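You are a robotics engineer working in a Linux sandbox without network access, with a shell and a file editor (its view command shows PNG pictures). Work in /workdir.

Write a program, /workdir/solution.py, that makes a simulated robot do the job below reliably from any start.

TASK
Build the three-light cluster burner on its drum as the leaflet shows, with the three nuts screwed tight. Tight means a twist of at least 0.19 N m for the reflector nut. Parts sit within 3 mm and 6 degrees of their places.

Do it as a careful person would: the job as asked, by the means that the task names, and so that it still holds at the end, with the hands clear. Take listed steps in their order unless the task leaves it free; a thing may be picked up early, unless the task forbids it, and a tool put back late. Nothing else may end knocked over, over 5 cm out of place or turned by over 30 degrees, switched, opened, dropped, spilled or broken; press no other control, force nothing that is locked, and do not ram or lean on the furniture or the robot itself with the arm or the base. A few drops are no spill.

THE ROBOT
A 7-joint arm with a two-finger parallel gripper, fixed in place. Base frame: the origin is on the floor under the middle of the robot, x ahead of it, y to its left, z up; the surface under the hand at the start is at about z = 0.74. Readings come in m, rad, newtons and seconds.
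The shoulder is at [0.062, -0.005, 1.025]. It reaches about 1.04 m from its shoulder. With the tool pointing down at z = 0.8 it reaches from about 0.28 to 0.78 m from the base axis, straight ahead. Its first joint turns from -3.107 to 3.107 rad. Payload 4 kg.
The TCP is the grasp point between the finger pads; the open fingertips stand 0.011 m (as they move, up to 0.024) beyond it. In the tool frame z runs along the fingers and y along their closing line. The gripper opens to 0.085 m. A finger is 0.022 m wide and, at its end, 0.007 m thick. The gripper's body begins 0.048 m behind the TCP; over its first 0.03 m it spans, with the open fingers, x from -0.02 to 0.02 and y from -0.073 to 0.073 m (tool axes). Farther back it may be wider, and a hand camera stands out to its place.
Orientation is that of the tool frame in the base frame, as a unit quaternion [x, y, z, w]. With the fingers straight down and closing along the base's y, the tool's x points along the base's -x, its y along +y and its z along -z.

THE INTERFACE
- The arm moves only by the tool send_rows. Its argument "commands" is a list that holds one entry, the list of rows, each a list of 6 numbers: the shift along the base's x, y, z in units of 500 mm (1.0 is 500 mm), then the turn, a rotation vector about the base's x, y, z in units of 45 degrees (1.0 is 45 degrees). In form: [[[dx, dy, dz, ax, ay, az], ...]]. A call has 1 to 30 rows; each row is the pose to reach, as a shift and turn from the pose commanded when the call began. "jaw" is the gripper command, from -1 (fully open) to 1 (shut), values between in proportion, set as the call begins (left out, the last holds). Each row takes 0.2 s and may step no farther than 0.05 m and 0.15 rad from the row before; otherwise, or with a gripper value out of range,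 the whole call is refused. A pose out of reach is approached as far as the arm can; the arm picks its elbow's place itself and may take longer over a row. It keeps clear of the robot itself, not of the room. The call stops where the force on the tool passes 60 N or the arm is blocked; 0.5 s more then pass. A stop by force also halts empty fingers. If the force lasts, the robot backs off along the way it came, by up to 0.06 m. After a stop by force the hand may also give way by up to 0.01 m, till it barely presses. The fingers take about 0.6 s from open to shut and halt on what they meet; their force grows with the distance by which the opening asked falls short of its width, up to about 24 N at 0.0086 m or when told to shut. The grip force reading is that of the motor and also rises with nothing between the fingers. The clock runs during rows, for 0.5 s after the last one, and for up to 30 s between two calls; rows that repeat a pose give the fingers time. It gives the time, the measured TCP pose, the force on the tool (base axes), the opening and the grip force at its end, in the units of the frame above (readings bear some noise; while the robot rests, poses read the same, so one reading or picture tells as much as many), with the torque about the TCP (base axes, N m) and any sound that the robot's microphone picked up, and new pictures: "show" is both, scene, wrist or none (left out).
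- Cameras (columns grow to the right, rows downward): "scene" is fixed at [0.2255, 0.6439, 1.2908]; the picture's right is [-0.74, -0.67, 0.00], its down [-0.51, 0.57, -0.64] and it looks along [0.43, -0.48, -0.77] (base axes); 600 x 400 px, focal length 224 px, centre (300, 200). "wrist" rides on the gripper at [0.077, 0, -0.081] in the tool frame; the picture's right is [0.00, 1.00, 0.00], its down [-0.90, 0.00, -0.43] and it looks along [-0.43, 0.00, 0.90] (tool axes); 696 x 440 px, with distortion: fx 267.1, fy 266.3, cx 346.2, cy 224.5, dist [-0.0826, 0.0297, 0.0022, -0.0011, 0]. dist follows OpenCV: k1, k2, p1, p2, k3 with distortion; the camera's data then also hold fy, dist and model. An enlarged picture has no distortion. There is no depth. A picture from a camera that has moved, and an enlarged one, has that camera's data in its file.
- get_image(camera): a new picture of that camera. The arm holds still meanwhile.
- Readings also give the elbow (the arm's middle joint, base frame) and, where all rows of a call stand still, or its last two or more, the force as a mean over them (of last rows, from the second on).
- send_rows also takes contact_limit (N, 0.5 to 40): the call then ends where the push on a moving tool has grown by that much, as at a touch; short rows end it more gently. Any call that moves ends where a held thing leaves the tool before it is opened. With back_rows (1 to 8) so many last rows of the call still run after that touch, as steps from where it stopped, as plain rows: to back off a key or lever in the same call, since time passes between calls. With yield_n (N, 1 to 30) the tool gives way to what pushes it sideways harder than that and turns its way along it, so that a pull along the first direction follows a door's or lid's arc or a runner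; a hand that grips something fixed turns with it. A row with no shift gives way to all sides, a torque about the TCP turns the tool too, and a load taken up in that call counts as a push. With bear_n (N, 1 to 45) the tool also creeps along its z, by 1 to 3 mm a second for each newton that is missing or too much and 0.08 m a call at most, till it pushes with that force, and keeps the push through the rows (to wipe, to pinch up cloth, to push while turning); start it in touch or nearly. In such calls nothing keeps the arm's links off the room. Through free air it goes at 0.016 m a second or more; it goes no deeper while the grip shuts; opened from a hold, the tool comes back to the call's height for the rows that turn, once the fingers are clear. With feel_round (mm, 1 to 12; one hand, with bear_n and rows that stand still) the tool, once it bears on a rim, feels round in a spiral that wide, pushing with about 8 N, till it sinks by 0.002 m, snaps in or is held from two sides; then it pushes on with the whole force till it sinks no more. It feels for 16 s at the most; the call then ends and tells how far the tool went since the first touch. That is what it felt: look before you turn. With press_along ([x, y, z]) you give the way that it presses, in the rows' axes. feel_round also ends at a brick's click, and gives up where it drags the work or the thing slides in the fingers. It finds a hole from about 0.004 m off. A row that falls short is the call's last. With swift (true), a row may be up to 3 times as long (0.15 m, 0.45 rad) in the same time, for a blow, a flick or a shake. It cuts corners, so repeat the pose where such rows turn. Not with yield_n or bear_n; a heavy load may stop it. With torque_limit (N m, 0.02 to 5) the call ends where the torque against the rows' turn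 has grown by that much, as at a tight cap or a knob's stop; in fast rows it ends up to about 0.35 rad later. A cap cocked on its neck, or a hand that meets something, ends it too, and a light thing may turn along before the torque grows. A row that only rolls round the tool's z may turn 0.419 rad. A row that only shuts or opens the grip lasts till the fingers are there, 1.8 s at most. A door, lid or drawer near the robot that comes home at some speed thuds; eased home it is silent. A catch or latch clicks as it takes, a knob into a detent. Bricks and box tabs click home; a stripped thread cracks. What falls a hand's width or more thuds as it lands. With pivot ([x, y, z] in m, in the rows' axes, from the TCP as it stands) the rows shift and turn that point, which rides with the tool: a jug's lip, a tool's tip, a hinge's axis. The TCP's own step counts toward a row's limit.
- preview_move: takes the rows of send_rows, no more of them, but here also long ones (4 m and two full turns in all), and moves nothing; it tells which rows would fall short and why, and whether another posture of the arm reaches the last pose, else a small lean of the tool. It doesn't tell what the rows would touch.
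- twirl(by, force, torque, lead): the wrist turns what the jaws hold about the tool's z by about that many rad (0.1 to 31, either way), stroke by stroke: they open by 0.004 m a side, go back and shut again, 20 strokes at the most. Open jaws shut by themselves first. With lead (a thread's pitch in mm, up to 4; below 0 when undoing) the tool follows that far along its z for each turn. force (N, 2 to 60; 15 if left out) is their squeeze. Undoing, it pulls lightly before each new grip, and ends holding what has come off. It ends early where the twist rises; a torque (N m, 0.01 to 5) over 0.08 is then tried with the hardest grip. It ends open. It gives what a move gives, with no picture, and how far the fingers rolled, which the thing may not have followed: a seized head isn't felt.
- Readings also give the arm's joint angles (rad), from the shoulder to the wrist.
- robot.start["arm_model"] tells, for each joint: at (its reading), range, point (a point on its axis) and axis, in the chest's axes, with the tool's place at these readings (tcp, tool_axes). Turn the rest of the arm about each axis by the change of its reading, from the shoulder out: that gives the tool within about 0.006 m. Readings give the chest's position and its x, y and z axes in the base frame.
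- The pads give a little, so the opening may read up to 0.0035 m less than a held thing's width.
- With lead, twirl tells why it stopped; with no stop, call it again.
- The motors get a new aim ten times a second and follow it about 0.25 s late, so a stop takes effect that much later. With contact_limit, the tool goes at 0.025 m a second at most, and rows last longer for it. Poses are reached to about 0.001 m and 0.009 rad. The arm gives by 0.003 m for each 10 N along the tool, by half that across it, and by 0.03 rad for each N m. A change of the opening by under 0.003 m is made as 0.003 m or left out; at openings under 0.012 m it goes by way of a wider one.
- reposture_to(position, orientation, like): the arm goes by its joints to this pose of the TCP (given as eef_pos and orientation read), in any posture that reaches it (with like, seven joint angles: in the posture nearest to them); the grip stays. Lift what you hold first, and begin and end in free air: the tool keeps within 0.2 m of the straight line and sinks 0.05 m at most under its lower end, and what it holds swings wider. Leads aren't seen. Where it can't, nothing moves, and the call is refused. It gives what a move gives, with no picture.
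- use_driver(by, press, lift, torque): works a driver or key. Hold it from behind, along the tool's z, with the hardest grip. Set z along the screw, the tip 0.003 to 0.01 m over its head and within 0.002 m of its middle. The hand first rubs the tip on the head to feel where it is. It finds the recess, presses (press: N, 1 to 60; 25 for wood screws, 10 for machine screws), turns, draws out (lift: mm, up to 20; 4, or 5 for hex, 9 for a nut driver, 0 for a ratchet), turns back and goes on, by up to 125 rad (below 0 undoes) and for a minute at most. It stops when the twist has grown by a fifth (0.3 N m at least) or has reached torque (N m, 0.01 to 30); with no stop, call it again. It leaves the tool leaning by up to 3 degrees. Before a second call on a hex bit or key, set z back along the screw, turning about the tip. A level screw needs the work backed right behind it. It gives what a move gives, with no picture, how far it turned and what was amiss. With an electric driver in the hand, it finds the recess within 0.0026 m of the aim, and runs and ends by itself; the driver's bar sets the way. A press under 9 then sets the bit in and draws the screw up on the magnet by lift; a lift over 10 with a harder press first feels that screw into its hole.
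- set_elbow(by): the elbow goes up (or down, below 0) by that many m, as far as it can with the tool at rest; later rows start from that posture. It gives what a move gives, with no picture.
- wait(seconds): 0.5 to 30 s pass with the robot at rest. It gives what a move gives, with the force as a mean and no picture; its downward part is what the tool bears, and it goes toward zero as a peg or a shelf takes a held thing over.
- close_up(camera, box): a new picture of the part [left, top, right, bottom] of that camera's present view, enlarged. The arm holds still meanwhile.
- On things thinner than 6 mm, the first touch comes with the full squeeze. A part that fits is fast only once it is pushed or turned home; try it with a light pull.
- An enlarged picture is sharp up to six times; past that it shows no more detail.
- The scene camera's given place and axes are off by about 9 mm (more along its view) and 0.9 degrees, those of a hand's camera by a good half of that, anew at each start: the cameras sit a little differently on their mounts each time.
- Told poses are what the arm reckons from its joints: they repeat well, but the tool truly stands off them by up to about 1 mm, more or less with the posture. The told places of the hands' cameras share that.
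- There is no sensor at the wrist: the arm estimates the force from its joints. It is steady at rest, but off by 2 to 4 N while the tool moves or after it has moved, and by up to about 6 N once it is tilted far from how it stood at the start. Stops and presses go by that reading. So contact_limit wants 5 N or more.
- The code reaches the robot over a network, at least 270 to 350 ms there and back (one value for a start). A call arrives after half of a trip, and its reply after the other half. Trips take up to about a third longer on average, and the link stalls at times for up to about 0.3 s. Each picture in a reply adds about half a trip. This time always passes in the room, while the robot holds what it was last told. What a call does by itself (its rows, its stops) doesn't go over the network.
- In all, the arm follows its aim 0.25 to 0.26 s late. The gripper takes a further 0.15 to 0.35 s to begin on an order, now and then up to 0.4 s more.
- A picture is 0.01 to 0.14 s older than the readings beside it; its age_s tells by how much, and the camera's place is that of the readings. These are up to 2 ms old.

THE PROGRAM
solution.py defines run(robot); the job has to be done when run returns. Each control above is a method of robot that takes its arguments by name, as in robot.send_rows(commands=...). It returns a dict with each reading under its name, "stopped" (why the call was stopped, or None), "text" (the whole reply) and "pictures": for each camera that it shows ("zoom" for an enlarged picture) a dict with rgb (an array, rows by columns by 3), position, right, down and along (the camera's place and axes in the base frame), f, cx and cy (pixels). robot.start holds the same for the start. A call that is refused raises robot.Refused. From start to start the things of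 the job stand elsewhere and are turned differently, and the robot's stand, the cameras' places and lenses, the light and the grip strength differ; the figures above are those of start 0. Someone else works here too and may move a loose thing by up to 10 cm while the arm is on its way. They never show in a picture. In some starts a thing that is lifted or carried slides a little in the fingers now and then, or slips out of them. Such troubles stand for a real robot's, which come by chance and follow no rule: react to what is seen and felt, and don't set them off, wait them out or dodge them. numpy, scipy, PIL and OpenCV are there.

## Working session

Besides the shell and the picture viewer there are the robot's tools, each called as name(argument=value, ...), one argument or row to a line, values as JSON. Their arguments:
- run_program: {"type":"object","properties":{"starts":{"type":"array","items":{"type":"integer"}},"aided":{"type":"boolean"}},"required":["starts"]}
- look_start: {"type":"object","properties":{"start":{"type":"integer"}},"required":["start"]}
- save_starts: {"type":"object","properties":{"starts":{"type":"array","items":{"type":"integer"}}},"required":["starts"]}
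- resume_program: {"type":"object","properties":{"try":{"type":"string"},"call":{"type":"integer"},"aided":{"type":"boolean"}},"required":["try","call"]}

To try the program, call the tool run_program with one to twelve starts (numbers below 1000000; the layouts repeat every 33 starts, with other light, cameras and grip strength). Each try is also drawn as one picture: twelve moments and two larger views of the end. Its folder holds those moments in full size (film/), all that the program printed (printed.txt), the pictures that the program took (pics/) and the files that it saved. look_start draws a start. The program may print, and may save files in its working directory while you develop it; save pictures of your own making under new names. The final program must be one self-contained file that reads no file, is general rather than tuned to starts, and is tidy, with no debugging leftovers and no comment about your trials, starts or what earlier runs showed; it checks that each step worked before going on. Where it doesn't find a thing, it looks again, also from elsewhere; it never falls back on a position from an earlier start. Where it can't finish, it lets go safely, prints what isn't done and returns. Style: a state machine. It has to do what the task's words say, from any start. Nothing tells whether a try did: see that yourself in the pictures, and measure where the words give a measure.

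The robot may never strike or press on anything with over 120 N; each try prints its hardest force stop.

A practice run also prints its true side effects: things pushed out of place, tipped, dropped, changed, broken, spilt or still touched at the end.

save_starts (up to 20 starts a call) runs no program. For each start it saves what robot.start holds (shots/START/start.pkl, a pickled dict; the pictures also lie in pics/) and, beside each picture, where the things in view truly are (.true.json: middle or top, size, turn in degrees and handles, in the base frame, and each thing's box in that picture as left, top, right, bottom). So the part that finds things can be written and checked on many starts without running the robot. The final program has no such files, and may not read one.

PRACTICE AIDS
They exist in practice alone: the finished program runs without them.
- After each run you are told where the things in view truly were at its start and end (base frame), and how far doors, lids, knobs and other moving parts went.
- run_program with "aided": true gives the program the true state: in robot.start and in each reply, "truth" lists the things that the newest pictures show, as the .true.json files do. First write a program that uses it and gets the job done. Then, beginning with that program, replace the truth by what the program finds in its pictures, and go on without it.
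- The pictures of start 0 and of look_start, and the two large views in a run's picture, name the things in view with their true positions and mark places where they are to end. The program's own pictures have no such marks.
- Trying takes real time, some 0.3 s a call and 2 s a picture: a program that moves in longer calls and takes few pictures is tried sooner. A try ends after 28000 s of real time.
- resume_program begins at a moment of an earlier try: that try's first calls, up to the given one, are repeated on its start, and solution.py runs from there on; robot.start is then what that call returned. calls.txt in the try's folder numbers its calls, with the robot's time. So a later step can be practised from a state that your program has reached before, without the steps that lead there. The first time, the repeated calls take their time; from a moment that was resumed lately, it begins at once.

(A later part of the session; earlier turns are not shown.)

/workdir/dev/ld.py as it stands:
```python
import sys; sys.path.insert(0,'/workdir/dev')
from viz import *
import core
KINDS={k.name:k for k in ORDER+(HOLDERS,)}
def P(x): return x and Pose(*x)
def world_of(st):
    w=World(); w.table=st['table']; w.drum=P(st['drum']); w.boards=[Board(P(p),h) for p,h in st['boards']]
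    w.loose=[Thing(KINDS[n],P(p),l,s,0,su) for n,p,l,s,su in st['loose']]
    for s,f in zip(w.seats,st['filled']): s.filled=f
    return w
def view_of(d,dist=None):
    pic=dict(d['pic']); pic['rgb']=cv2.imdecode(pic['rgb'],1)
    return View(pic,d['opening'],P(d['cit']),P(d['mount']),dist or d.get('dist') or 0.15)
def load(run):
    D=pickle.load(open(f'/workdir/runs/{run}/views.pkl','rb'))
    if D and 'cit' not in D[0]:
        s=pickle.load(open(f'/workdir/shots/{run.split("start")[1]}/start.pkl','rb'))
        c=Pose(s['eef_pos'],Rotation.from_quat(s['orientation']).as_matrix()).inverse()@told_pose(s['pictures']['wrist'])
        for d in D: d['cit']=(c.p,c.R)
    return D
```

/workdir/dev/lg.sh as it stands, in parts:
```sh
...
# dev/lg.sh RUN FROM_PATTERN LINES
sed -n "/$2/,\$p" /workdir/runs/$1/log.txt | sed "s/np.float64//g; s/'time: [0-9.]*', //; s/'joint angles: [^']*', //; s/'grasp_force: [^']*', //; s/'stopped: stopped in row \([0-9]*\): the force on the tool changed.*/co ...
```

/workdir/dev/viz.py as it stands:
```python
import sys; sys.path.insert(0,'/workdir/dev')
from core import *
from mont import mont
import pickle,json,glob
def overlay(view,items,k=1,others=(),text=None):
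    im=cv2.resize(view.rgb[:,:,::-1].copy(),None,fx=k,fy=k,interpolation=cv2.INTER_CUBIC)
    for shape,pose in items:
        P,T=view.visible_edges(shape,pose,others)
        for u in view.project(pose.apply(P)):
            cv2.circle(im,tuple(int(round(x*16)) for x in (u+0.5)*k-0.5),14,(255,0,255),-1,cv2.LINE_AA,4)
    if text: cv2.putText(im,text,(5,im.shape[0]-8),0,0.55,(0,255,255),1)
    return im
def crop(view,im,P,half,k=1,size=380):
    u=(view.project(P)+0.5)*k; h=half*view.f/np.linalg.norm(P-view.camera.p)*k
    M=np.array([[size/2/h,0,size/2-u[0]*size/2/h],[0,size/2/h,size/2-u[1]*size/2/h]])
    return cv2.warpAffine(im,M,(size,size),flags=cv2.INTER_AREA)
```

run_program(
  starts=[28,6,8,10,12,15,16,17,18,19,20,21],
  aided=true,
)

```text
start 28: the program ran to its end; ended at 1370 s after 355 calls; force stops 0; side effects: none; picture: runs/022_start28/film.png
truly, at the start (base frame, m): cluster drum middle [0.581, 0.38, 0.78], turned 118.0 degrees; spacer sleeve middle [0.628, 0.772, 0.76], turned -4.0 degrees; clay nozzle middle [0.529, 0.029, 0.766], turned 93.0 degrees; round mantle middle [0.58, 0.225, 0.77], turned 116.0 degrees; spacer sleeve middle [0.412, 0.695, 0.76], turned 75.0 degrees; clay nozzle middle [0.593, 0.169, 0.766], turned 48.0 degrees; round mantle middle [0.625, 0.12, 0.77], turned -90.0 degrees; spacer sleeve middle [0.433, 0.594, 0.76], turned 24.0 degrees; clay nozzle middle [0.504, 0.142, 0.766], turned 20.0 degrees; round mantle middle [0.615, 0.056, 0.77], turned 145.0 degrees; enamel reflector middle [0.537, 0.597, 0.762], turned 176.0 degrees; pilot tube middle [0.565, 0.735, 0.797], turned -92.0 degrees; reflector nut middle [0.493, 0.21, 0.756], turned 3.0 degrees; reflector nut middle [0.456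, -0.005, 0.756], turned 164.0 degrees; reflector nut middle [0.406, 0.17, 0.756], turned -169.0 degrees; cluster burner parts board middle [0.521, 0.642, 0.757], turned -92.0 degrees
truly, at the end (base frame, m): cluster drum middle [0.581, 0.381, 0.78], turned 117.0 degrees; round mantle middle [0.586, 0.429, 0.855], turned 131.0 degrees; round mantle middle [0.624, 0.357, 0.855], turned -98.0 degrees; clay nozzle middle [0.623, 0.357, 0.828], turned 11.0 degrees; round mantle middle [0.544, 0.362, 0.855], turned 172.0 degrees; enamel reflector middle [0.584, 0.382, 0.806], turned 117.0 degrees; pilot tube middle [0.584, 0.382, 0.809], turned -107.0 degrees; reflector nut middle [0.543, 0.361, 0.804], turned 13.0 degrees; reflector nut middle [0.623, 0.357, 0.804], turned 169.0 degrees; reflector nut middle [0.586, 0.428, 0.804], turned -163.0 degrees; cluster burner parts board middle [0.521, 0.642, 0.757], turned -92.0 degrees; cluster burner parts board middle [0.545, 0.12, 0.745], turned -90.0 degrees
spacer sleeve: a pilot tube was put down for now
pilot tube: a part is not where it was
The burner is built.

start 6: the program ran to its end; ended at 1333 s after 342 calls; force stops 0; side effects: none; picture: runs/022_start6/film.png
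truly, at the start (base frame, m): cluster drum middle [0.551, 0.386, 0.78], turned 138.0 degrees; spacer sleeve middle [0.494, 0.754, 0.76], turned 172.0 degrees; clay nozzle middle [0.564, 0.157, 0.766], turned -13.0 degrees; round mantle middle [0.491, 0.114, 0.77], turned -67.0 degrees; spacer sleeve middle [0.444, 0.603, 0.76], turned -71.0 degrees; clay nozzle middle [0.549, 0.117, 0.766], turned 166.0 degrees; round mantle middle [0.375, 0.014, 0.77], turned -84.0 degrees; spacer sleeve middle [0.438, 0.562, 0.76], turned -143.0 degrees; clay nozzle middle [0.438, 0.16, 0.766], turned -48.0 degrees; round mantle middle [0.607, 0.009, 0.77], turned 126.0 degrees; enamel reflector middle [0.57, 0.621, 0.762], turned -112.0 degrees; pilot tube middle [0.535, 0.735, 0.797], turned -90.0 degrees; reflector nut middle [0.381, 0.112, 0.756], turned -68.0 degrees; reflector nut middle [0.502, 0.214, 0.756], turned -26.0 degrees; reflector nut middle [0.49, -0.006, 0.756], turned -32.0 degrees; cluster burner parts board middle [0.516, 0.12, 0.745], turned -91.0 degrees
truly, at the end (base frame, m): cluster drum middle [0.551, 0.386, 0.78], turned 138.0 degrees; clay nozzle middle [0.598, 0.379, 0.828], turned -12.0 degrees; round mantle middle [0.523, 0.354, 0.855], turned -43.0 degrees; clay nozzle middle [0.539, 0.432, 0.828], turned -146.0 degrees; round mantle middle [0.539, 0.433, 0.855], turned -24.0 degrees; clay nozzle middle [0.522, 0.354, 0.828], turned -23.0 degrees; round mantle middle [0.599, 0.379, 0.855], turned 162.0 degrees; enamel reflector middle [0.554, 0.389, 0.806], turned -102.0 degrees; pilot tube middle [0.553, 0.388, 0.809], turned -114.0 degrees; reflector nut middle [0.523, 0.354, 0.804], turned -65.0 degrees; reflector nut middle [0.539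, 0.432, 0.804], turned 1.0 degrees; reflector nut middle [0.598, 0.379, 0.804], turned -5.0 degrees; cluster burner parts board middle [0.495, 0.64, 0.757], turned -90.0 degrees; cluster burner leaflet middle [0.832, 0.458, 0.873], turned -80.0 degrees; cluster burner parts board middle [0.516, 0.12, 0.745], turned -91.0 degrees
reflector: the fingers did not close on the part
The burner is built.

start 8: the program ran to its end; ended at 1315 s after 335 calls; force stops 0; side effects: none; picture: runs/022_start8/film.png
truly, at the start (base frame, m): cluster drum middle [0.516, 0.355, 0.78], turned -95.0 degrees; spacer sleeve middle [0.471, 0.731, 0.76], turned -77.0 degrees; clay nozzle middle [0.461, 0.218, 0.766], turned 47.0 degrees; round mantle middle [0.551, 0.15, 0.77], turned -162.0 degrees; spacer sleeve middle [0.447, 0.581, 0.76], turned 176.0 degrees; clay nozzle middle [0.48, 0.044, 0.766], turned -29.0 degrees; round mantle middle [0.396, 0.149, 0.77], turned -6.0 degrees; spacer sleeve middle [0.397, 0.604, 0.76], turned -44.0 degrees; clay nozzle middle [0.363, 0.072, 0.766], turned 139.0 degrees; round mantle middle [0.617, -0.109, 0.753], turned -152.0 degrees; enamel reflector middle [0.584, 0.625, 0.762], turned 1.0 degrees; pilot tube middle [0.536, 0.747, 0.797], turned -74.0 degrees; reflector nut middle [0.44, 0.057, 0.756], turned -178.0 degrees; reflector nut middle [0.422, 0.014, 0.756], turned 82.0 degrees; reflector nut middle [0.493, -0.009, 0.756], turned 24.0 degrees; cluster burner parts board middle [0.495, 0.12, 0.745], turned -90.0 degrees
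truly, at the end (base frame, m): cluster drum middle [0.516, 0.355, 0.78], turned -95.0 degrees; round mantle middle [0.56, 0.352, 0.855], turned -143.0 degrees; round mantle middle [0.494, 0.398, 0.855], turned 37.0 degrees; round mantle middle [0.486, 0.318, 0.855], turned 160.0 degrees; enamel reflector middle [0.513, 0.357, 0.806], turned 25.0 degrees; pilot tube middle [0.513, 0.356, 0.809], turned -92.0 degrees; reflector nut middle [0.487, 0.318, 0.804], turned -158.0 degrees; reflector nut middle [0.494, 0.397, 0.804], turned 111.0 degrees; reflector nut middle [0.559, 0.352, 0.804], turned 40.0 degrees; cluster burner parts board middle [0.495, 0.12, 0.745], turned -90.0 degrees; cluster burner parts board middle [0.523, 0.645, 0.757], turned -74.0 degrees
The burner is built.

start 10: the program ran to its end; ended at 1684 s after 442 calls; force stops 0; side effects: none; picture: runs/022_start10/film.png
truly, at the start (base frame, m): cluster drum middle [0.508, 0.352, 0.78], turned -91.0 degrees; spacer sleeve middle [0.488, 0.69, 0.76], turned -26.0 degrees; clay nozzle middle [0.533, 0.113, 0.766], turned -179.0 degrees; round mantle middle [0.44, 0.086, 0.77], turned -62.0 degrees; spacer sleeve middle [0.366, 0.6, 0.76], turned 16.0 degrees; clay nozzle middle [0.554, 0.172, 0.766], turned -21.0 degrees; round mantle middle [0.394, 0.186, 0.77], turned 14.0 degrees; spacer sleeve middle [0.38, 0.747, 0.76], turned -126.0 degrees; clay nozzle middle [0.364, 0.083, 0.766], turned 131.0 degrees; round mantle middle [0.525, 0.015, 0.77], turned -31.0 degrees; enamel reflector middle [0.512, 0.575, 0.762], turned -100.0 degrees; pilot tube middle [0.536, 0.708, 0.797], turned -100.0 degrees; reflector nut middle [0.447, 0.205, 0.756], turned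 173.0 degrees; reflector nut middle [0.381, 0.017, 0.756], turned 149.0 degrees; reflector nut middle [0.44, 0.023, 0.756], turned 95.0 degrees; cluster burner parts board middle [0.495, 0.12, 0.745], turned -90.0 degrees
truly, at the end (base frame, m): cluster drum middle [0.508, 0.352, 0.78], turned -91.0 degrees; clay nozzle middle [0.551, 0.351, 0.828], turned -157.0 degrees; round mantle middle [0.44, 0.086, 0.77], turned -62.0 degrees; clay nozzle middle [0.483, 0.393, 0.828], turned 38.0 degrees; round mantle middle [0.394, 0.186, 0.77], turned 14.0 degrees; clay nozzle middle [0.496, 0.17, 0.766], turned -54.0 degrees; round mantle middle [0.525, 0.015, 0.77], turned -31.0 degrees; enamel reflector middle [0.505, 0.353, 0.806], turned -91.0 degrees; pilot tube middle [0.505, 0.352, 0.809], turned -115.0 degrees; reflector nut middle [0.551, 0.351, 0.804], turned 167.0 degrees; reflector nut middle [0.483, 0.393, 0.804], turned -148.0 degrees; reflector nut middle [0.481, 0.313, 0.804], turned 171.0 degrees; cluster burner parts board middle [0.495, 0.12, 0.745], turned -90.0 degrees
nozzle: a part is not where it was
nozzle: it did not go on
nozzle: it did not go on
nozzle: it did not go on
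nozzle: it did not go on
nozzle: it did not go on
nozzle: it did not go on
nozzle: it did not go on
nozzle: it did not go on
Stopped: it did not go on. Not fitted: 1 x nozzle, 3 x mantle.

start 12: the program ran to its end; ended at 1308 s after 332 calls; force stops 0; side effects: none; picture: runs/022_start12/film.png
truly, at the start (base frame, m): cluster drum middle [0.523, 0.377, 0.78], turned -75.0 degrees; spacer sleeve middle [0.515, 0.758, 0.76], turned 23.0 degrees; clay nozzle middle [0.455, 0.143, 0.766], turned -79.0 degrees; round mantle middle [0.628, 0.223, 0.77], turned 145.0 degrees; spacer sleeve middle [0.407, 0.759, 0.76], turned 109.0 degrees; clay nozzle middle [0.475, 0.016, 0.766], turned -138.0 degrees; round mantle middle [0.577, 0.219, 0.77], turned 104.0 degrees; spacer sleeve middle [0.419, 0.541, 0.76], turned 154.0 degrees; clay nozzle middle [0.537, 0.112, 0.766], turned 154.0 degrees; round mantle middle [0.581, 0.018, 0.77], turned -35.0 degrees; enamel reflector middle [0.614, 0.587, 0.762], turned 122.0 degrees; pilot tube middle [0.585, 0.735, 0.797], turned -90.0 degrees; reflector nut middle [0.507, 0.199, 0.756], turned -137.0 degrees; reflector nut middle [0.434, 0.004, 0.756], turned -82.0 degrees; reflector nut middle [0.468, 0.08, 0.756], turned -125.0 degrees; cluster burner parts board middle [0.524, 0.121, 0.745], turned -92.0 degrees
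truly, at the end (base frame, m): cluster drum middle [0.523, 0.377, 0.78], turned -75.0 degrees; round mantle middle [0.508, 0.332, 0.855], turned 160.0 degrees; round mantle middle [0.565, 0.388, 0.855], turned 119.0 degrees; round mantle middle [0.489, 0.409, 0.855], turned -33.0 degrees; enamel reflector middle [0.52, 0.376, 0.806], turned 165.0 degrees; pilot tube middle [0.521, 0.376, 0.809], turned -110.0 degrees; reflector nut middle [0.488, 0.409, 0.804], turned -170.0 degrees; reflector nut middle [0.508, 0.332, 0.804], turned -49.0 degrees; reflector nut middle [0.565, 0.388, 0.804], turned -104.0 degrees; cluster burner parts board middle [0.545, 0.64, 0.757], turned -90.0 degrees; cluster burner parts board middle [0.524, 0.121, 0.745], turned -92.0 degrees
The burner is built.

start 15: the program ran to its end; ended at 1272 s after 331 calls; force stops 0; side effects: none; picture: runs/022_start15/film.png
truly, at the start (base frame, m): cluster drum middle [0.503, 0.409, 0.78], turned -82.0 degrees; spacer sleeve middle [0.42, 0.787, 0.76], turned 56.0 degrees; clay nozzle middle [0.44, 0.21, 0.766], turned 168.0 degrees; round mantle middle [0.538, 0.278, 0.77], turned 82.0 degrees; spacer sleeve middle [0.39, 0.661, 0.76], turned -128.0 degrees; clay nozzle middle [0.373, 0.144, 0.766], turned 105.0 degrees; round mantle middle [0.423, 0.274, 0.77], turned 16.0 degrees; spacer sleeve middle [0.377, 0.616, 0.76], turned -111.0 degrees; clay nozzle middle [0.584, 0.208, 0.766], turned -54.0 degrees; round mantle middle [0.581, 0.038, 0.77], turned -34.0 degrees; enamel reflector middle [0.541, 0.629, 0.762], turned -126.0 degrees; pilot tube middle [0.526, 0.793, 0.797], turned -88.0 degrees; reflector nut middle [0.491, 0.131, 0.756], turned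 -72.0 degrees; reflector nut middle [0.424, 0.135, 0.756], turned 90.0 degrees; reflector nut middle [0.498, 0.213, 0.756], turned -126.0 degrees; cluster burner parts board middle [0.495, 0.17, 0.745], turned -90.0 degrees
truly, at the end (base frame, m): cluster drum middle [0.503, 0.409, 0.78], turned -82.0 degrees; round mantle middle [0.546, 0.416, 0.855], turned 90.0 degrees; round mantle middle [0.472, 0.446, 0.855], turned 60.0 degrees; round mantle middle [0.483, 0.367, 0.855], turned -3.0 degrees; enamel reflector middle [0.499, 0.409, 0.806], turned -82.0 degrees; pilot tube middle [0.5, 0.409, 0.809], turned -103.0 degrees; reflector nut middle [0.482, 0.366, 0.804], turned -52.0 degrees; reflector nut middle [0.545, 0.415, 0.804], turned 108.0 degrees; reflector nut middle [0.471, 0.445, 0.804], turned -79.0 degrees; cluster burner parts board middle [0.495, 0.17, 0.745], turned -90.0 degrees; cluster burner parts board middle [0.49, 0.696, 0.757], turned -88.0 degrees
The burner is built.

start 16: the program ran to its end; ended at 1372 s after 367 calls; force stops 0; side effects: none; picture: runs/022_start16/film.png
truly, at the start (base frame, m): cluster drum middle [0.607, 0.286, 0.78], turned -82.0 degrees; spacer sleeve middle [0.523, 0.605, 0.76], turned 83.0 degrees; clay nozzle middle [0.593, 0.009, 0.766], turned -113.0 degrees; round mantle middle [0.652, 0.114, 0.77], turned -124.0 degrees; spacer sleeve middle [0.492, 0.507, 0.76], turned 92.0 degrees; clay nozzle middle [0.509, -0.105, 0.766], turned 3.0 degrees; round mantle middle [0.709, 0.119, 0.77], turned 2.0 degrees; spacer sleeve middle [0.473, 0.579, 0.76], turned 40.0 degrees; clay nozzle middle [0.543, -0.027, 0.766], turned 1.0 degrees; round mantle middle [0.717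, -0.075, 0.77], turned 142.0 degrees; enamel reflector middle [0.682, 0.5, 0.762], turned 112.0 degrees; pilot tube middle [0.635, 0.635, 0.797], turned -90.0 degrees; reflector nut middle [0.553, 0.035, 0.756], turned 75.0 degrees; reflector nut middle [0.469, 0.097, 0.756], turned 47.0 degrees; reflector nut middle [0.568, 0.092, 0.756], turned -76.0 degrees; cluster burner parts board middle [0.595, 0.02, 0.745], turned -90.0 degrees
truly, at the end (base frame, m): cluster drum middle [0.608, 0.286, 0.78], turned -82.0 degrees; clay nozzle middle [0.576, 0.322, 0.828], turned -123.0 degrees; round mantle middle [0.577, 0.322, 0.855], turned -140.0 degrees; clay nozzle middle [0.65, 0.292, 0.828], turned 46.0 degrees; round mantle middle [0.588, 0.243, 0.855], turned 21.0 degrees; round mantle middle [0.651, 0.292, 0.855], turned 174.0 degrees; enamel reflector middle [0.605, 0.286, 0.806], turned 158.0 degrees; pilot tube middle [0.605, 0.285, 0.809], turned -108.0 degrees; reflector nut middle [0.587, 0.243, 0.804], turned 92.0 degrees; reflector nut middle [0.576, 0.322, 0.804], turned 11.0 degrees; reflector nut middle [0.65, 0.292, 0.804], turned -60.0 degrees; cluster burner parts board middle [0.595, 0.54, 0.757], turned -90.0 degrees; cluster burner parts board middle [0.595, 0.02, 0.745], turned -90.0 degrees
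spacer sleeve: a part is not where it was
The burner is built.

start 17: the program ran to its end; ended at 1336 s after 346 calls; force stops 0; side effects: none; picture: runs/022_start17/film.png
truly, at the start (base frame, m): cluster drum middle [0.549, 0.425, 0.78], turned -93.0 degrees; spacer sleeve middle [0.474, 0.809, 0.76], turned 21.0 degrees; clay nozzle middle [0.412, 0.113, 0.766], turned 150.0 degrees; round mantle middle [0.518, 0.198, 0.77], turned 177.0 degrees; spacer sleeve middle [0.479, 0.683, 0.76], turned -92.0 degrees; clay nozzle middle [0.52, 0.135, 0.766], turned -42.0 degrees; round mantle middle [0.583, 0.177, 0.77], turned 57.0 degrees; spacer sleeve middle [0.461, 0.586, 0.76], turned -163.0 degrees; clay nozzle middle [0.498, 0.26, 0.766], turned -152.0 degrees; round mantle middle [0.671, 0.106, 0.77], turned -78.0 degrees; enamel reflector middle [0.599, 0.648, 0.762], turned -113.0 degrees; pilot tube middle [0.567, 0.778, 0.797], turned -92.0 degrees; reflector nut middle [0.44, 0.22, 0.756], turned 161.0 degrees; reflector nut middle [0.579, 0.231, 0.756], turned -91.0 degrees; reflector nut middle [0.453, 0.169, 0.756], turned -45.0 degrees
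truly, at the end (base frame, m): cluster drum middle [0.549, 0.425, 0.78], turned -93.0 degrees; clay nozzle middle [0.592, 0.423, 0.828], turned 171.0 degrees; round mantle middle [0.526, 0.467, 0.855], turned -138.0 degrees; round mantle middle [0.592, 0.422, 0.855], turned 78.0 degrees; round mantle middle [0.521, 0.387, 0.855], turned -45.0 degrees; enamel reflector middle [0.546, 0.426, 0.806], turned -94.0 degrees; pilot tube middle [0.546, 0.425, 0.809], turned -108.0 degrees; reflector nut middle [0.592, 0.422, 0.804], turned 123.0 degrees; reflector nut middle [0.521, 0.387, 0.804], turned -119.0 degrees; reflector nut middle [0.525, 0.466, 0.804], turned -22.0 degrees; cluster burner parts board middle [0.524, 0.685, 0.757], turned -92.0 degrees; cluster burner parts board middle [0.548, 0.177, 0.745], turned -91.0 degrees; cluster burner leaflet middle [0.833, 0.502, 0.873], turned -84.0 degrees
spacer sleeve: the fingers did not close on the part
The burner is built.

start 18: the program ran to its end; ended at 1327 s after 339 calls; force stops 0; side effects: none; picture: runs/022_start18/film.png
truly, at the start (base frame, m): cluster drum middle [0.535, 0.43, 0.78], turned 54.0 degrees; spacer sleeve middle [0.468, 0.809, 0.76], turned -77.0 degrees; clay nozzle middle [0.537, 0.195, 0.766], turned 7.0 degrees; round mantle middle [0.374, 0.1, 0.77], turned 178.0 degrees; spacer sleeve middle [0.379, 0.584, 0.76], turned 60.0 degrees; clay nozzle middle [0.493, 0.134, 0.766], turned -145.0 degrees; round mantle middle [0.448, 0.2, 0.77], turned 17.0 degrees; spacer sleeve middle [0.358, 0.811, 0.76], turned 3.0 degrees; clay nozzle middle [0.419, 0.05, 0.766], turned -9.0 degrees; round mantle middle [0.541, 0.063, 0.77], turned -20.0 degrees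; enamel reflector middle [0.535, 0.65, 0.762], turned -90.0 degrees; pilot tube middle [0.535, 0.785, 0.797], turned -90.0 degrees; reflector nut middle [0.376, 0.155, 0.756], turned 81.0 degrees; reflector nut middle [0.38, 0.198, 0.756], turned 83.0 degrees; reflector nut middle [0.441, 0.144, 0.756], turned 110.0 degrees; cluster burner parts board middle [0.495, 0.17, 0.745], turned -90.0 degrees
truly, at the end (base frame, m): cluster drum middle [0.535, 0.431, 0.78], turned 54.0 degrees; round mantle middle [0.534, 0.383, 0.855], turned -158.0 degrees; round mantle middle [0.58, 0.448, 0.855], turned 28.0 degrees; round mantle middle [0.501, 0.456, 0.855], turned -20.0 degrees; enamel reflector middle [0.539, 0.429, 0.806], turned -66.0 degrees; pilot tube middle [0.538, 0.429, 0.809], turned -102.0 degrees; reflector nut middle [0.533, 0.383, 0.804], turned 70.0 degrees; reflector nut middle [0.58, 0.447, 0.804], turned 67.0 degrees; reflector nut middle [0.501, 0.456, 0.804], turned 75.0 degrees; cluster burner parts board middle [0.495, 0.69, 0.757], turned -90.0 degrees; cluster burner parts board middle [0.495, 0.17, 0.745], turned -90.0 degrees; cluster burner leaflet middle [0.805, 0.341, 0.873], turned -87.0 degrees
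spacer sleeve: a part is not where it was
nozzle: it did not go on
The burner is built.

start 19: the program ran to its end; ended at 1499 s after 402 calls; force stops 0; side effects: none; picture: runs/022_start19/film.png
truly, at the start (base frame, m): cluster drum middle [0.513, 0.329, 0.78], turned -177.0 degrees; spacer sleeve middle [0.441, 0.689, 0.76], turned -165.0 degrees; clay nozzle middle [0.428, 0.139, 0.766], turned 1.0 degrees; round mantle middle [0.611, 0.168, 0.77], turned 164.0 degrees; spacer sleeve middle [0.367, 0.59, 0.76], turned 139.0 degrees; clay nozzle middle [0.49, 0.027, 0.766], turned 101.0 degrees; round mantle middle [0.494, 0.092, 0.77], turned 33.0 degrees; spacer sleeve middle [0.389, 0.488, 0.76], turned -153.0 degrees; clay nozzle middle [0.51, 0.144, 0.766], turned -18.0 degrees; round mantle middle [0.621, -0.107, 0.753], turned 158.0 degrees; enamel reflector middle [0.523, 0.516, 0.762], turned 15.0 degrees; pilot tube middle [0.52, 0.685, 0.797], turned -86.0 degrees; reflector nut middle [0.447, 0.026, 0.756], turned -47.0 degrees; reflector nut middle [0.373, -0.044, 0.756], turned 78.0 degrees; reflector nut middle [0.358, 0.009, 0.756], turned 144.0 degrees; cluster burner parts board middle [0.487, 0.588, 0.757], turned -86.0 degrees
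truly, at the end (base frame, m): cluster drum middle [0.513, 0.329, 0.78], turned -178.0 degrees; round mantle middle [0.553, 0.358, 0.855], turned -176.0 degrees; round mantle middle [0.472, 0.355, 0.855], turned 41.0 degrees; round mantle middle [0.515, 0.286, 0.855], turned 21.0 degrees; enamel reflector middle [0.513, 0.333, 0.806], turned 62.0 degrees; pilot tube middle [0.513, 0.332, 0.809], turned -102.0 degrees; reflector nut middle [0.552, 0.357, 0.804], turned -20.0 degrees; reflector nut middle [0.472, 0.354, 0.804], turned 113.0 degrees; reflector nut middle [0.515, 0.287, 0.804], turned 177.0 degrees; cluster burner parts board middle [0.487, 0.588, 0.757], turned -86.0 degrees; cluster burner parts board middle [0.495, 0.07, 0.745], turned -90.0 degrees; cluster burner leaflet middle [0.8, 0.235, 0.873], turned -97.0 degrees
mantle: a mantle was put down for now
mantle: it did not go on
mantle: it did not go on
mantle: it did not go on
mantle: it did not go on
mantle: it did not go on
The burner is built.

start 20: the program ran to its end; ended at 1337 s after 348 calls; force stops 0; side effects: none; picture: runs/022_start20/film.png
truly, at the start (base frame, m): cluster drum middle [0.425, 0.478, 0.78], turned -73.0 degrees; spacer sleeve middle [0.427, 0.823, 0.76], turned -173.0 degrees; clay nozzle middle [0.429, 0.302, 0.766], turned -158.0 degrees; round mantle middle [0.343, 0.215, 0.77], turned 7.0 degrees; spacer sleeve middle [0.308, 0.647, 0.76], turned 40.0 degrees; clay nozzle middle [0.465, 0.259, 0.766], turned 125.0 degrees; round mantle middle [0.391, 0.092, 0.77], turned 86.0 degrees; spacer sleeve middle [0.31, 0.688, 0.76], turned 134.0 degrees; clay nozzle middle [0.363, 0.292, 0.766], turned -117.0 degrees; round mantle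 middle [0.476, 0.11, 0.77], turned -6.0 degrees; enamel reflector middle [0.504, 0.699, 0.762], turned -148.0 degrees; pilot tube middle [0.468, 0.837, 0.797], turned -92.0 degrees; reflector nut middle [0.38, 0.247, 0.756], turned 100.0 degrees; reflector nut middle [0.31, 0.276, 0.756], turned -10.0 degrees; reflector nut middle [0.336, 0.107, 0.756], turned -175.0 degrees; cluster burner parts board middle [0.435, 0.194, 0.745], turned -83.0 degrees
truly, at the end (base frame, m): cluster drum middle [0.425, 0.478, 0.78], turned -73.0 degrees; round mantle middle [0.466, 0.492, 0.855], turned 24.0 degrees; round mantle middle [0.412, 0.433, 0.855], turned 127.0 degrees; round mantle middle [0.388, 0.509, 0.855], turned 72.0 degrees; enamel reflector middle [0.422, 0.478, 0.806], turned 167.0 degrees; pilot tube middle [0.421, 0.478, 0.809], turned -103.0 degrees; reflector nut middle [0.411, 0.432, 0.804], turned 74.0 degrees; reflector nut middle [0.388, 0.509, 0.804], turned 11.0 degrees; reflector nut middle [0.466, 0.491, 0.804], turned -151.0 degrees; cluster burner parts board middle [0.424, 0.744, 0.757], turned -92.0 degrees; cluster burner parts board middle [0.435, 0.194, 0.745], turned -83.0 degrees
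nut: the fingers have lost the part
The burner is built.

start 21: the program ran to its end; ended at 1306 s after 333 calls; force stops 0; side effects: none; picture: runs/022_start21/film.png
truly, at the start (base frame, m): cluster drum middle [0.508, 0.447, 0.78], turned 92.0 degrees; spacer sleeve middle [0.363, 0.824, 0.76], turned 15.0 degrees; clay nozzle middle [0.415, 0.274, 0.766], turned -10.0 degrees; round mantle middle [0.522, 0.24, 0.77], turned 25.0 degrees; spacer sleeve middle [0.371, 0.587, 0.76], turned 15.0 degrees; clay nozzle middle [0.467, 0.274, 0.766], turned 139.0 degrees; round mantle middle [0.461, 0.21, 0.77], turned -158.0 degrees; spacer sleeve middle [0.324, 0.622, 0.76], turned 158.0 degrees; clay nozzle middle [0.416, 0.217, 0.766], turned 39.0 degrees; round mantle middle [0.517, 0.053, 0.77], turned 103.0 degrees; enamel reflector middle [0.467, 0.624, 0.762], turned 89.0 degrees; pilot tube middle [0.485, 0.785, 0.797], turned -90.0 degrees; reflector nut middle [0.44, 0.104, 0.756], turned -85.0 degrees; reflector nut middle [0.399, 0.168, 0.756], turned -143.0 degrees; reflector nut middle [0.333, 0.047, 0.756], turned -62.0 degrees; cluster burner parts board middle [0.444, 0.17, 0.745], turned -88.0 degrees
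truly, at the end (base frame, m): cluster drum middle [0.509, 0.447, 0.78], turned 92.0 degrees; clay nozzle middle [0.534, 0.488, 0.828], turned -7.0 degrees; round mantle middle [0.537, 0.409, 0.855], turned 75.0 degrees; clay nozzle middle [0.466, 0.446, 0.828], turned 153.0 degrees; round mantle middle [0.466, 0.446, 0.855], turned -144.0 degrees; round mantle middle [0.534, 0.489, 0.855], turned 141.0 degrees; enamel reflector middle [0.512, 0.448, 0.806], turned 92.0 degrees; pilot tube middle [0.512, 0.448, 0.809], turned -115.0 degrees; reflector nut middle [0.466, 0.446, 0.804], turned -69.0 degrees; reflector nut middle [0.536, 0.409, 0.804], turned -99.0 degrees; reflector nut middle [0.533, 0.488, 0.804], turned -38.0 degrees; cluster burner parts board middle [0.445, 0.69, 0.757], turned -90.0 degrees; cluster burner leaflet middle [0.767, 0.388, 0.873], turned -77.0 degrees; cluster burner parts board middle [0.444, 0.17, 0.745], turned -88.0 degrees
The burner is built.
```

```bash
cd /workdir; sort -n /tmp/mem.log | tail -1; grep -n -m1 "did not go on" runs/022_start10/log.txt; awk '/RETRY it did not go on/ && !f {f=NR} {a[NR]=$0} END{for(i=f-16;i<f+42;i++) print a[i]}' runs/022_start10/log.txt | sed "s/np.float64//g; s/'time: [0-9.]*', //; s/'joint angles: [^']*', //; s/'grasp_force: [^']*', //; s/\"joints allow[^\"]*\", //; s/: the force on the tool changed.*//" | cut -c1-250; cd dev; python k3.py nozzle 022_start10 022_start18
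```

```text
1709
253:   RETRY it did not go on
choose n 337 t1329 [0.7, 0.8, -0.5, 0.7, 0.4, 1.4, -0.1] 
approach n 337 t1329  
   observe 1s gone 2 [('mantle', [440, 87, 770], '', 0.78, ''), ('nozzle', [434, 30, 766], '', 0.52, '')] [-2.1, 2.6, -0.0]
pick n 339 t1363 [-0.1, 0.1, -0.2, 2.4, 0.1, 0.4, -0.1] nozzle at [434.0, 29.8, 766.0] lean -0 tilt 0 open 32 cost 0.2
   lower {'step': 0.004} short -0.1 xy [-0.8, 0.6] F [0.9, -2.5, -0.3]
carry n 346 t1379  
   locate_held ([-1.6, 0.2, 1.3], [-1.7, 2.6, -0.0], (0.36), 'open', 17.2)
   locate_burner ([0.4, 0.1, 0.0], -0.4, 0.73)
insert n 348 t1382 [0.5, 0.7, -0.3, 1.6, 0.2, 1.0, -0.2] 
   call 353 send_rows {'contact_limit': 7} | ['force: [-0.6, -0.7, 0.7]', 'opening: 0.0172', "stopped in row 8
   lower {} short 10.6 xy [0.8, -0.2] F [-0.6, -0.7, 0.7]
   call 354 send_rows {'bear_n': 8, 'feel_round': 3, 'press_along': [0, 0, -1]} | ['force: [-1.7, 1.4, 7.8]', 'mean force: [-0.23, -1.61, 6.95]', 'opening: 0.0172', 'the tool went since the first touch: [0.0037, 0.0005, -0.0003]']
   call 355 send_rows {'contact_limit': 7} | ['force: [0.0, -1.7, -1.7]', 'opening: 0.0172', "stopped in row 5
   lower {} short 9.6 xy [1.3, -0.1] F [0.0, -1.7, -1.7]
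   call 356 send_rows {'contact_limit': 16} | ['force: [-0.6, -1.5, -0.6]', 'opening: 0.0172', "stopped in row 13
   lower {'step': 0.001, 'limit': 16} short 11.4 xy [0.7, 0.2] F [-0.6, -1.5, -0.6]
   RETRY it did not go on
carry n 357 t1416  
   locate_held ([-3.7, 0.6, 0.6], [-0.4, -5.8, 0.0], (0.35), 'open', 17.2)
   locate_burner ([-0.2, 0.0, 0.0], 0.1, 0.73)
   locate_held ([-0.4, 0.2, -0.5], [-0.8, -1.6, 0.0], (0.35), 'open', 17.2)
   locate_burner ([0.0, -0.1, 0.0], 0.0, 0.74)
insert n 361 t1421 [0.4, 0.6, -0.3, 1.6, 0.2, 0.9, -0.2] 
   call 366 send_rows {'contact_limit': 7} | ['force: [0.4, 0.1, 1.6]', 'opening: 0.0172', "stopped in row 8
   lower {} short 9.6 xy [0.1, 0.0] F [0.4, 0.1, 1.6]
   call 367 send_rows {'bear_n': 8, 'feel_round': 3, 'press_along': [0, 0, -1]} | ['force: [3.0, -2.3, 6.7]', 'mean force: [0.32, -1.99, 7.32]', 'opening: 0.0172', 'the tool went since the first touch: [0.001, -0.0034, -0.0003]']
   call 368 send_rows {'contact_limit': 7} | ['force: [-0.3, -1.3, -1.4]', 'opening: 0.0172', "stopped in row 5
   lower {} short 9.4 xy [-0.2, 0.4] F [-0.3, -1.3, -1.4]
   call 369 send_rows {'contact_limit': 16} | ['force: [0.5, -1.6, -1.4]', 'opening: 0.0172', "stopped in row 12
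   lower {'step': 0.001, 'limit': 16} short 11.4 xy [0.6, 0.3] F [0.5, -1.6, -1.4]
   RETRY it did not go on
carry n 370 t1455  
   locate_held ([0.2, 0.2, -0.0], [-0.0, 0.7, 0.0], (0.38), 'open', 17.2)
   locate_burner ([0.1, -0.1, 0.0], -0.0, 0.79)
insert n 372 t1457 [0.4, 0.6, -0.3, 1.7, 0.2, 0.8, -0.2] 
   call 377 send_rows {'contact_limit': 7} | ['force: [-0.1, 0.0, -1.2]', 'opening: 0.0172', "stopped in row 8
   lower {} short 9.3 xy [0.7, 0.3] F [-0.1, 0.0, -1.2]
   call 378 send_rows {'bear_n': 8, 'feel_round': 3, 'press_along': [0, 0, -1]} | ['force: [4.5, 0.4, 6.8]', 'mean force: [0.66, -1.93, 6.67]', 'opening: 0.0172', 'the tool went since the first touch: [0.0022, -0.003, -0.0002]']
   call 379 send_rows {'contact_limit': 7} | ['force: [-0.2, -1.5, -1.2]', 'opening: 0.0172', "stopped in row 4
   lower {} short 9.3 xy [-0.6, -0.5] F [-0.2, -1.5, -1.2]
   call 380 send_rows {'contact_limit': 16} | ['force: [1.8, -1.1, -1.5]', 'opening: 0.0172', "stopped in row 12
   lower {'step': 0.001, 'limit': 16} short 11.2 xy [0.4, 0.5] F [1.8, -1.1, -1.5]
   RETRY it did not go on
carry n 381 t1491  
   locate_held ([-0.2, 0.0, -0.3], [-0.3, -1.3, 0.0], (0.36), 'open', 17.2)
   locate_burner ([-0.0, 0.2, 0.0], -0.0, 0.76)
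insert n 383 t1493 [0.4, 0.6, -0.3, 1.6, 0.2, 0.9, -0.2] 
   call 388 send_rows {'contact_limit': 7} | ['force: [1.0, -2.6, -0.9]', 'opening: 0.0172', "stopped in row 8
   lower {} short 9.6 xy [0.4, -0.0] F [1.0, -2.6, -0.9]
   call 389 send_rows {'bear_n': 8, 'feel_round': 3, 'press_along': [0, 0, -1]} | ['force: [2.2, -1.8, 4.4]', 'mean force: [0.53, -2.44, 6.44]', 'opening: 0.0172', 'the tool went since the first touch: [0.0006, -0.0042, -0.0002]']
   call 390 send_rows {'contact_limit': 7} | ['force: [0.1, -1.5, -0.9]', 'opening: 0.0172', "stopped in row 4
   lower {} short 9.3 xy [-0.1, -0.2] F [0.1, -1.5, -0.9]
   call 391 send_rows {'contact_limit': 16} | ['force: [1.1, -0.9, 0.1]', 'opening: 0.0172', "stopped in row 11
   lower {'step': 0.001, 'limit': 16} short 11.3 xy [0.2, 0.3] F [1.1, -0.9, 0.1]
   RETRY it did not go on
carry n 392 t1527  
   locate_held ([0.5, -0.0, -0.4], [-0.2, 0.3, 0.0], (0.35), 'open', 17.2)
   locate_burner ([0.0, -0.0, 0.0], -0.0, 0.79)
022_start10
   224 nozzle lean -0 exp err [-0.   0.1  0.3] held err [-0.4  0.3  1.2] tilt exp 0 got 1 true 0 sc 0.50
   243 nozzle lean 0 exp err [-0.2 -0.5  0.1] held err [-0.1 -0.5  0.3] tilt exp 0 got 0 true 0 sc 0.54
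   348 nozzle lean -0 exp err [-0.1 -0.1 -0.2] held err [-2.4 -0.4  1.1] tilt exp 0 got 3 true 179 sc 0.36
   359 nozzle lean -3 exp err [-1.4 -0.5  2.4] held err [-2.7 -0.   2.2] tilt exp 0 got 6 true 170 sc 0.34
   361 nozzle lean 3 exp err [-3.9  0.2  2.5] held err [-3.2  0.1  1.9] tilt exp 0 got 1 true 175 sc 0.36
   372 nozzle lean 4 exp err [-4.1 -0.2  2.3] held err [-4.   0.   2.2] tilt exp 0 got 1 true 177 sc 0.39
   383 nozzle lean 4 exp err [-3.4 -0.2  2.7] held err [-3.3 -0.3  2.4] tilt exp 0 got 2 true 175 sc 0.36
   394 nozzle lean 5 exp err [-3.3 -0.2  1.9] held err [-2.9 -0.3  1.5] tilt exp 0 got 1 true 176 sc 0.35
   405 nozzle lean 5 exp err [-2.8 -0.2  1.6] held err [-3.2 -0.1  1.8] tilt exp 0 got 0 true 175 sc 0.37
   416 nozzle lean 5 exp err [-3.2  0.5  1.7] held err [-2.7  0.3  1.1] tilt exp 0 got 1 true 175 sc 0.36
   426 nozzle lean 5 exp err [-2.1 -0.1  1.6] held err [-1.9  0.1  1.3] tilt exp 0 got 0 true 176 sc 0.36
022_start18
   227 nozzle lean 0 exp err [-0.4  0.2  0.2] held err [-1.   0.2  0.7] tilt exp 0 got 0 true 0 sc 0.54
   246 nozzle lean -0 exp err [-0.4 -0.6  0.4] held err [-1.  -0.5  1.1] tilt exp 0 got 1 true 1 sc 0.45
   255 nozzle lean -1 exp err [-1.2  0.1  1.2] held err [-1.1 -0.1  1.1] tilt exp 0 got 1 true 1 sc 0.43
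   273 nozzle lean -0 exp err [-0.7  0.3  0.6] held err [-0.8  0.4  1. ] tilt exp 0 got 0 true 0 sc 0.56
```

View /workdir/m.png

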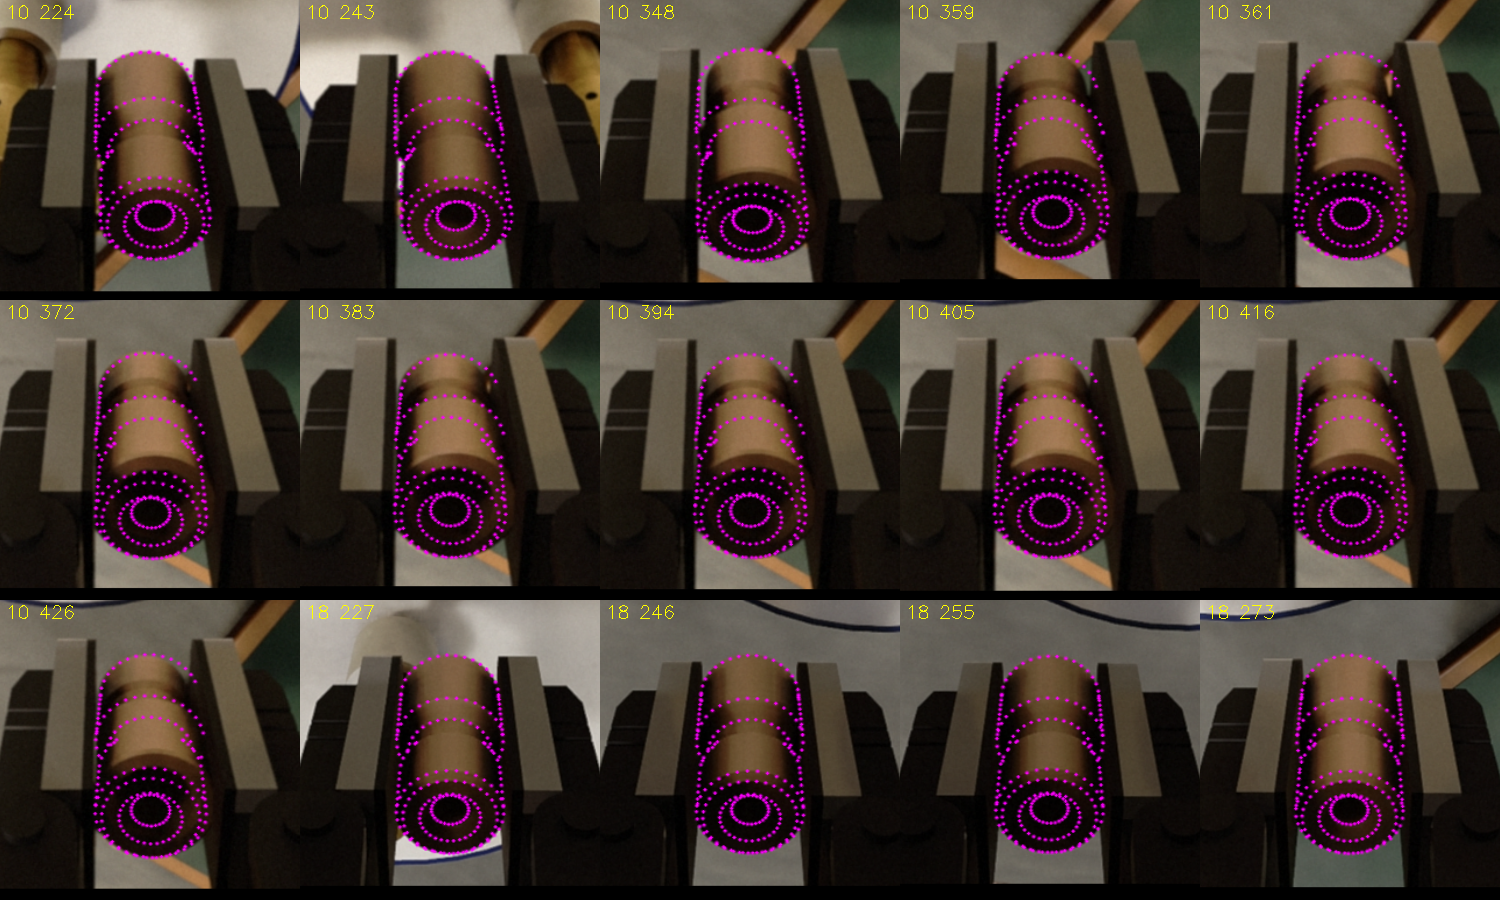

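```bash
cd /workdir; awk '/RETRY a part is not where it was/ && !f {f=NR} {a[NR]=$0} END{for(i=f-6;i<f+46;i++) print a[i]}' runs/022_start10/log.txt | sed "s/np.float64//g; s/'time: [0-9.]*', //; s/'joint angles: [^']*', //; s/'grasp_force: [^']*', //; s/\"joints allow[^\"]*\", //; s/: the force on the tool changed.*//; s/ mount .*//" | cut -c1-250; cd dev; python - <<'E'
from ld import *
D=load('022_start10'); last=None
for d in D:
    if d['n']>200 and d['n']<350:
        t=[(x['centre'],x['tilt']) for x in d['truth'] if 'nozzle' in x['name'] and x['centre'][2]<0.8]
        if t!=last: print(d['n'],d['tag'],t)
        last=t
E
```

```text
   observe 1s gone 1 [('holder', [536, 709, 762], '', 0.77, '')] None
   observe 1s gone 1 [('holder', [536, 709, 762], '', 0.74, '')] None
   observe 6s gone 0 [] None
choose n 304 t1242 [0.3, 0.8, -0.5, 0.7, 0.4, 1.4, -0.1] 
approach n 304 t1242  
   observe 2s gone 1 [] []
   RETRY a part is not where it was
search n 306 t1275  
take_stock n 309 t1281 
   observe 6s gone 3 [('mantle', [440, 87, 770], '', 0.84, ''), ('mantle', [525, 16, 770], '', 0.79, ''), ('mantle', [394, 186, 770], '', 0.78, ''), ('nozzle', [434, 30, 766], '', 0.61, '?')] None
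   observe 1s gone 2 [('mantle', [440, 86, 770], '', 0.75, '')] None
survey n 311 t1290  
take_stock n 337 t1329 
   observe 2s gone 1 [('mantle', [525, 16, 770], '', 0.7, '')] None
   observe 5s gone 2 [('mantle', [525, 16, 770], '', 0.76, ''), ('mantle', [440, 87, 770], '', 0.71, ''), ('nozzle', [437, 31, 766], '', 0.59, '?')] None
   observe 3s gone 4 [('mantle', [440, 87, 770], '', 0.84, ''), ('mantle', [394, 187, 770], '', 0.8, ''), ('nozzle', [436, 27, 766], '', 0.69, ''), ('mantle', [526, 16, 770], '', 0.76, '')] None
   observe 4s gone 1 [('mantle', [394, 187, 770], '', 0.79, '')] None
   observe 3s gone 0 [] None
   observe 2s gone 0 [] None
   observe 1s gone 1 [('mantle', [525, 16, 770], '', 0.76, '')] None
   observe 1s gone 0 [] None
   observe 4s gone 0 [] None
   observe 2s gone 1 [('holder', [536, 709, 762], '', 0.77, '')] None
   observe 1s gone 1 [('holder', [537, 709, 762], '', 0.78, '')] None
   observe 1s gone 1 [('holder', [536, 708, 762], '', 0.77, '')] None
   observe 1s gone 1 [('holder', [537, 709, 762], '', 0.78, '')] None
choose n 337 t1329 [0.7, 0.8, -0.5, 0.7, 0.4, 1.4, -0.1] 
approach n 337 t1329  
   observe 1s gone 2 [('mantle', [440, 87, 770], '', 0.78, ''), ('nozzle', [434, 30, 766], '', 0.52, '')] [-2.1, 2.6, -0.0]
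pick n 339 t1363 [-0.1, 0.1, -0.2, 2.4, 0.1, 0.4, -0.1] nozzle at [434.0, 29.8, 766.0] lean -0 tilt 0 open 32 cost 0.2
   lower {'step': 0.004} short -0.1 xy [-0.8, 0.6] F [0.9, -2.5, -0.3]
carry n 346 t1379  
   locate_held ([-1.6, 0.2, 1.3], [-1.7, 2.6, -0.0], (0.36), 'open', 17.2)
   locate_burner ([0.4, 0.1, 0.0], -0.4, 0.73)
insert n 348 t1382 [0.5, 0.7, -0.3, 1.6, 0.2, 1.0, -0.2] 
   call 353 send_rows {'contact_limit': 7} | ['force: [-0.6, -0.7, 0.7]', 'opening: 0.0172', "stopped in row 8
   lower {} short 10.6 xy [0.8, -0.2] F [-0.6, -0.7, 0.7]
   call 354 send_rows {'bear_n': 8, 'feel_round': 3, 'press_along': [0, 0, -1]} | ['force: [-1.7, 1.4, 7.8]', 'mean force: [-0.23, -1.61, 6.95]', 'opening: 0.0172', 'the tool went since the first touch: [0.0037, 0.0005, -0.0003]']
   call 355 send_rows {'contact_limit': 7} | ['force: [0.0, -1.7, -1.7]', 'opening: 0.0172', "stopped in row 5
   lower {} short 9.6 xy [1.3, -0.1] F [0.0, -1.7, -1.7]
   call 356 send_rows {'contact_limit': 16} | ['force: [-0.6, -1.5, -0.6]', 'opening: 0.0172', "stopped in row 13
   lower {'step': 0.001, 'limit': 16} short 11.4 xy [0.7, 0.2] F [-0.6, -1.5, -0.6]
   RETRY it did not go on
carry n 357 t1416  
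   locate_held ([-3.7, 0.6, 0.6], [-0.4, -5.8, 0.0], (0.35), 'open', 17.2)
   locate_burner ([-0.2, 0.0, 0.0], 0.1, 0.73)
   locate_held ([-0.4, 0.2, -0.5], [-0.8, -1.6, 0.0], (0.35), 'open', 17.2)
   locate_burner ([0.0, -0.1, 0.0], 0.0, 0.74)
insert n 361 t1421 [0.4, 0.6, -0.3, 1.6, 0.2, 0.9, -0.2] 
   call 366 send_rows {'contact_limit': 7} | ['force: [0.4, 0.1, 1.6]', 'opening: 0.0172', "stopped in row 8
   lower {} short 9.6 xy [0.1, 0.0] F [0.4, 0.1, 1.6]
   call 367 send_rows {'bear_n': 8, 'feel_round': 3, 'press_along': [0, 0, -1]} | ['force: [3.0, -2.3, 6.7]', 'mean force: [0.32, -1.99, 7.32]', 'opening: 0.0172', 'the tool went since the first touch: [0.001, -0.0034, -0.0003]']
204 carry [([0.533, 0.113, 0.766], 0), ([0.554, 0.172, 0.766], 0), ([0.364, 0.083, 0.766], 0)]
224 carry [([0.554, 0.172, 0.766], 0), ([0.364, 0.083, 0.766], 0)]
243 carry [([0.364, 0.083, 0.766], 0)]
306 approach [([0.43, 0.033, 0.767], 158)]
309 search [([0.435, 0.029, 0.766], 180)]
348 carry []
```

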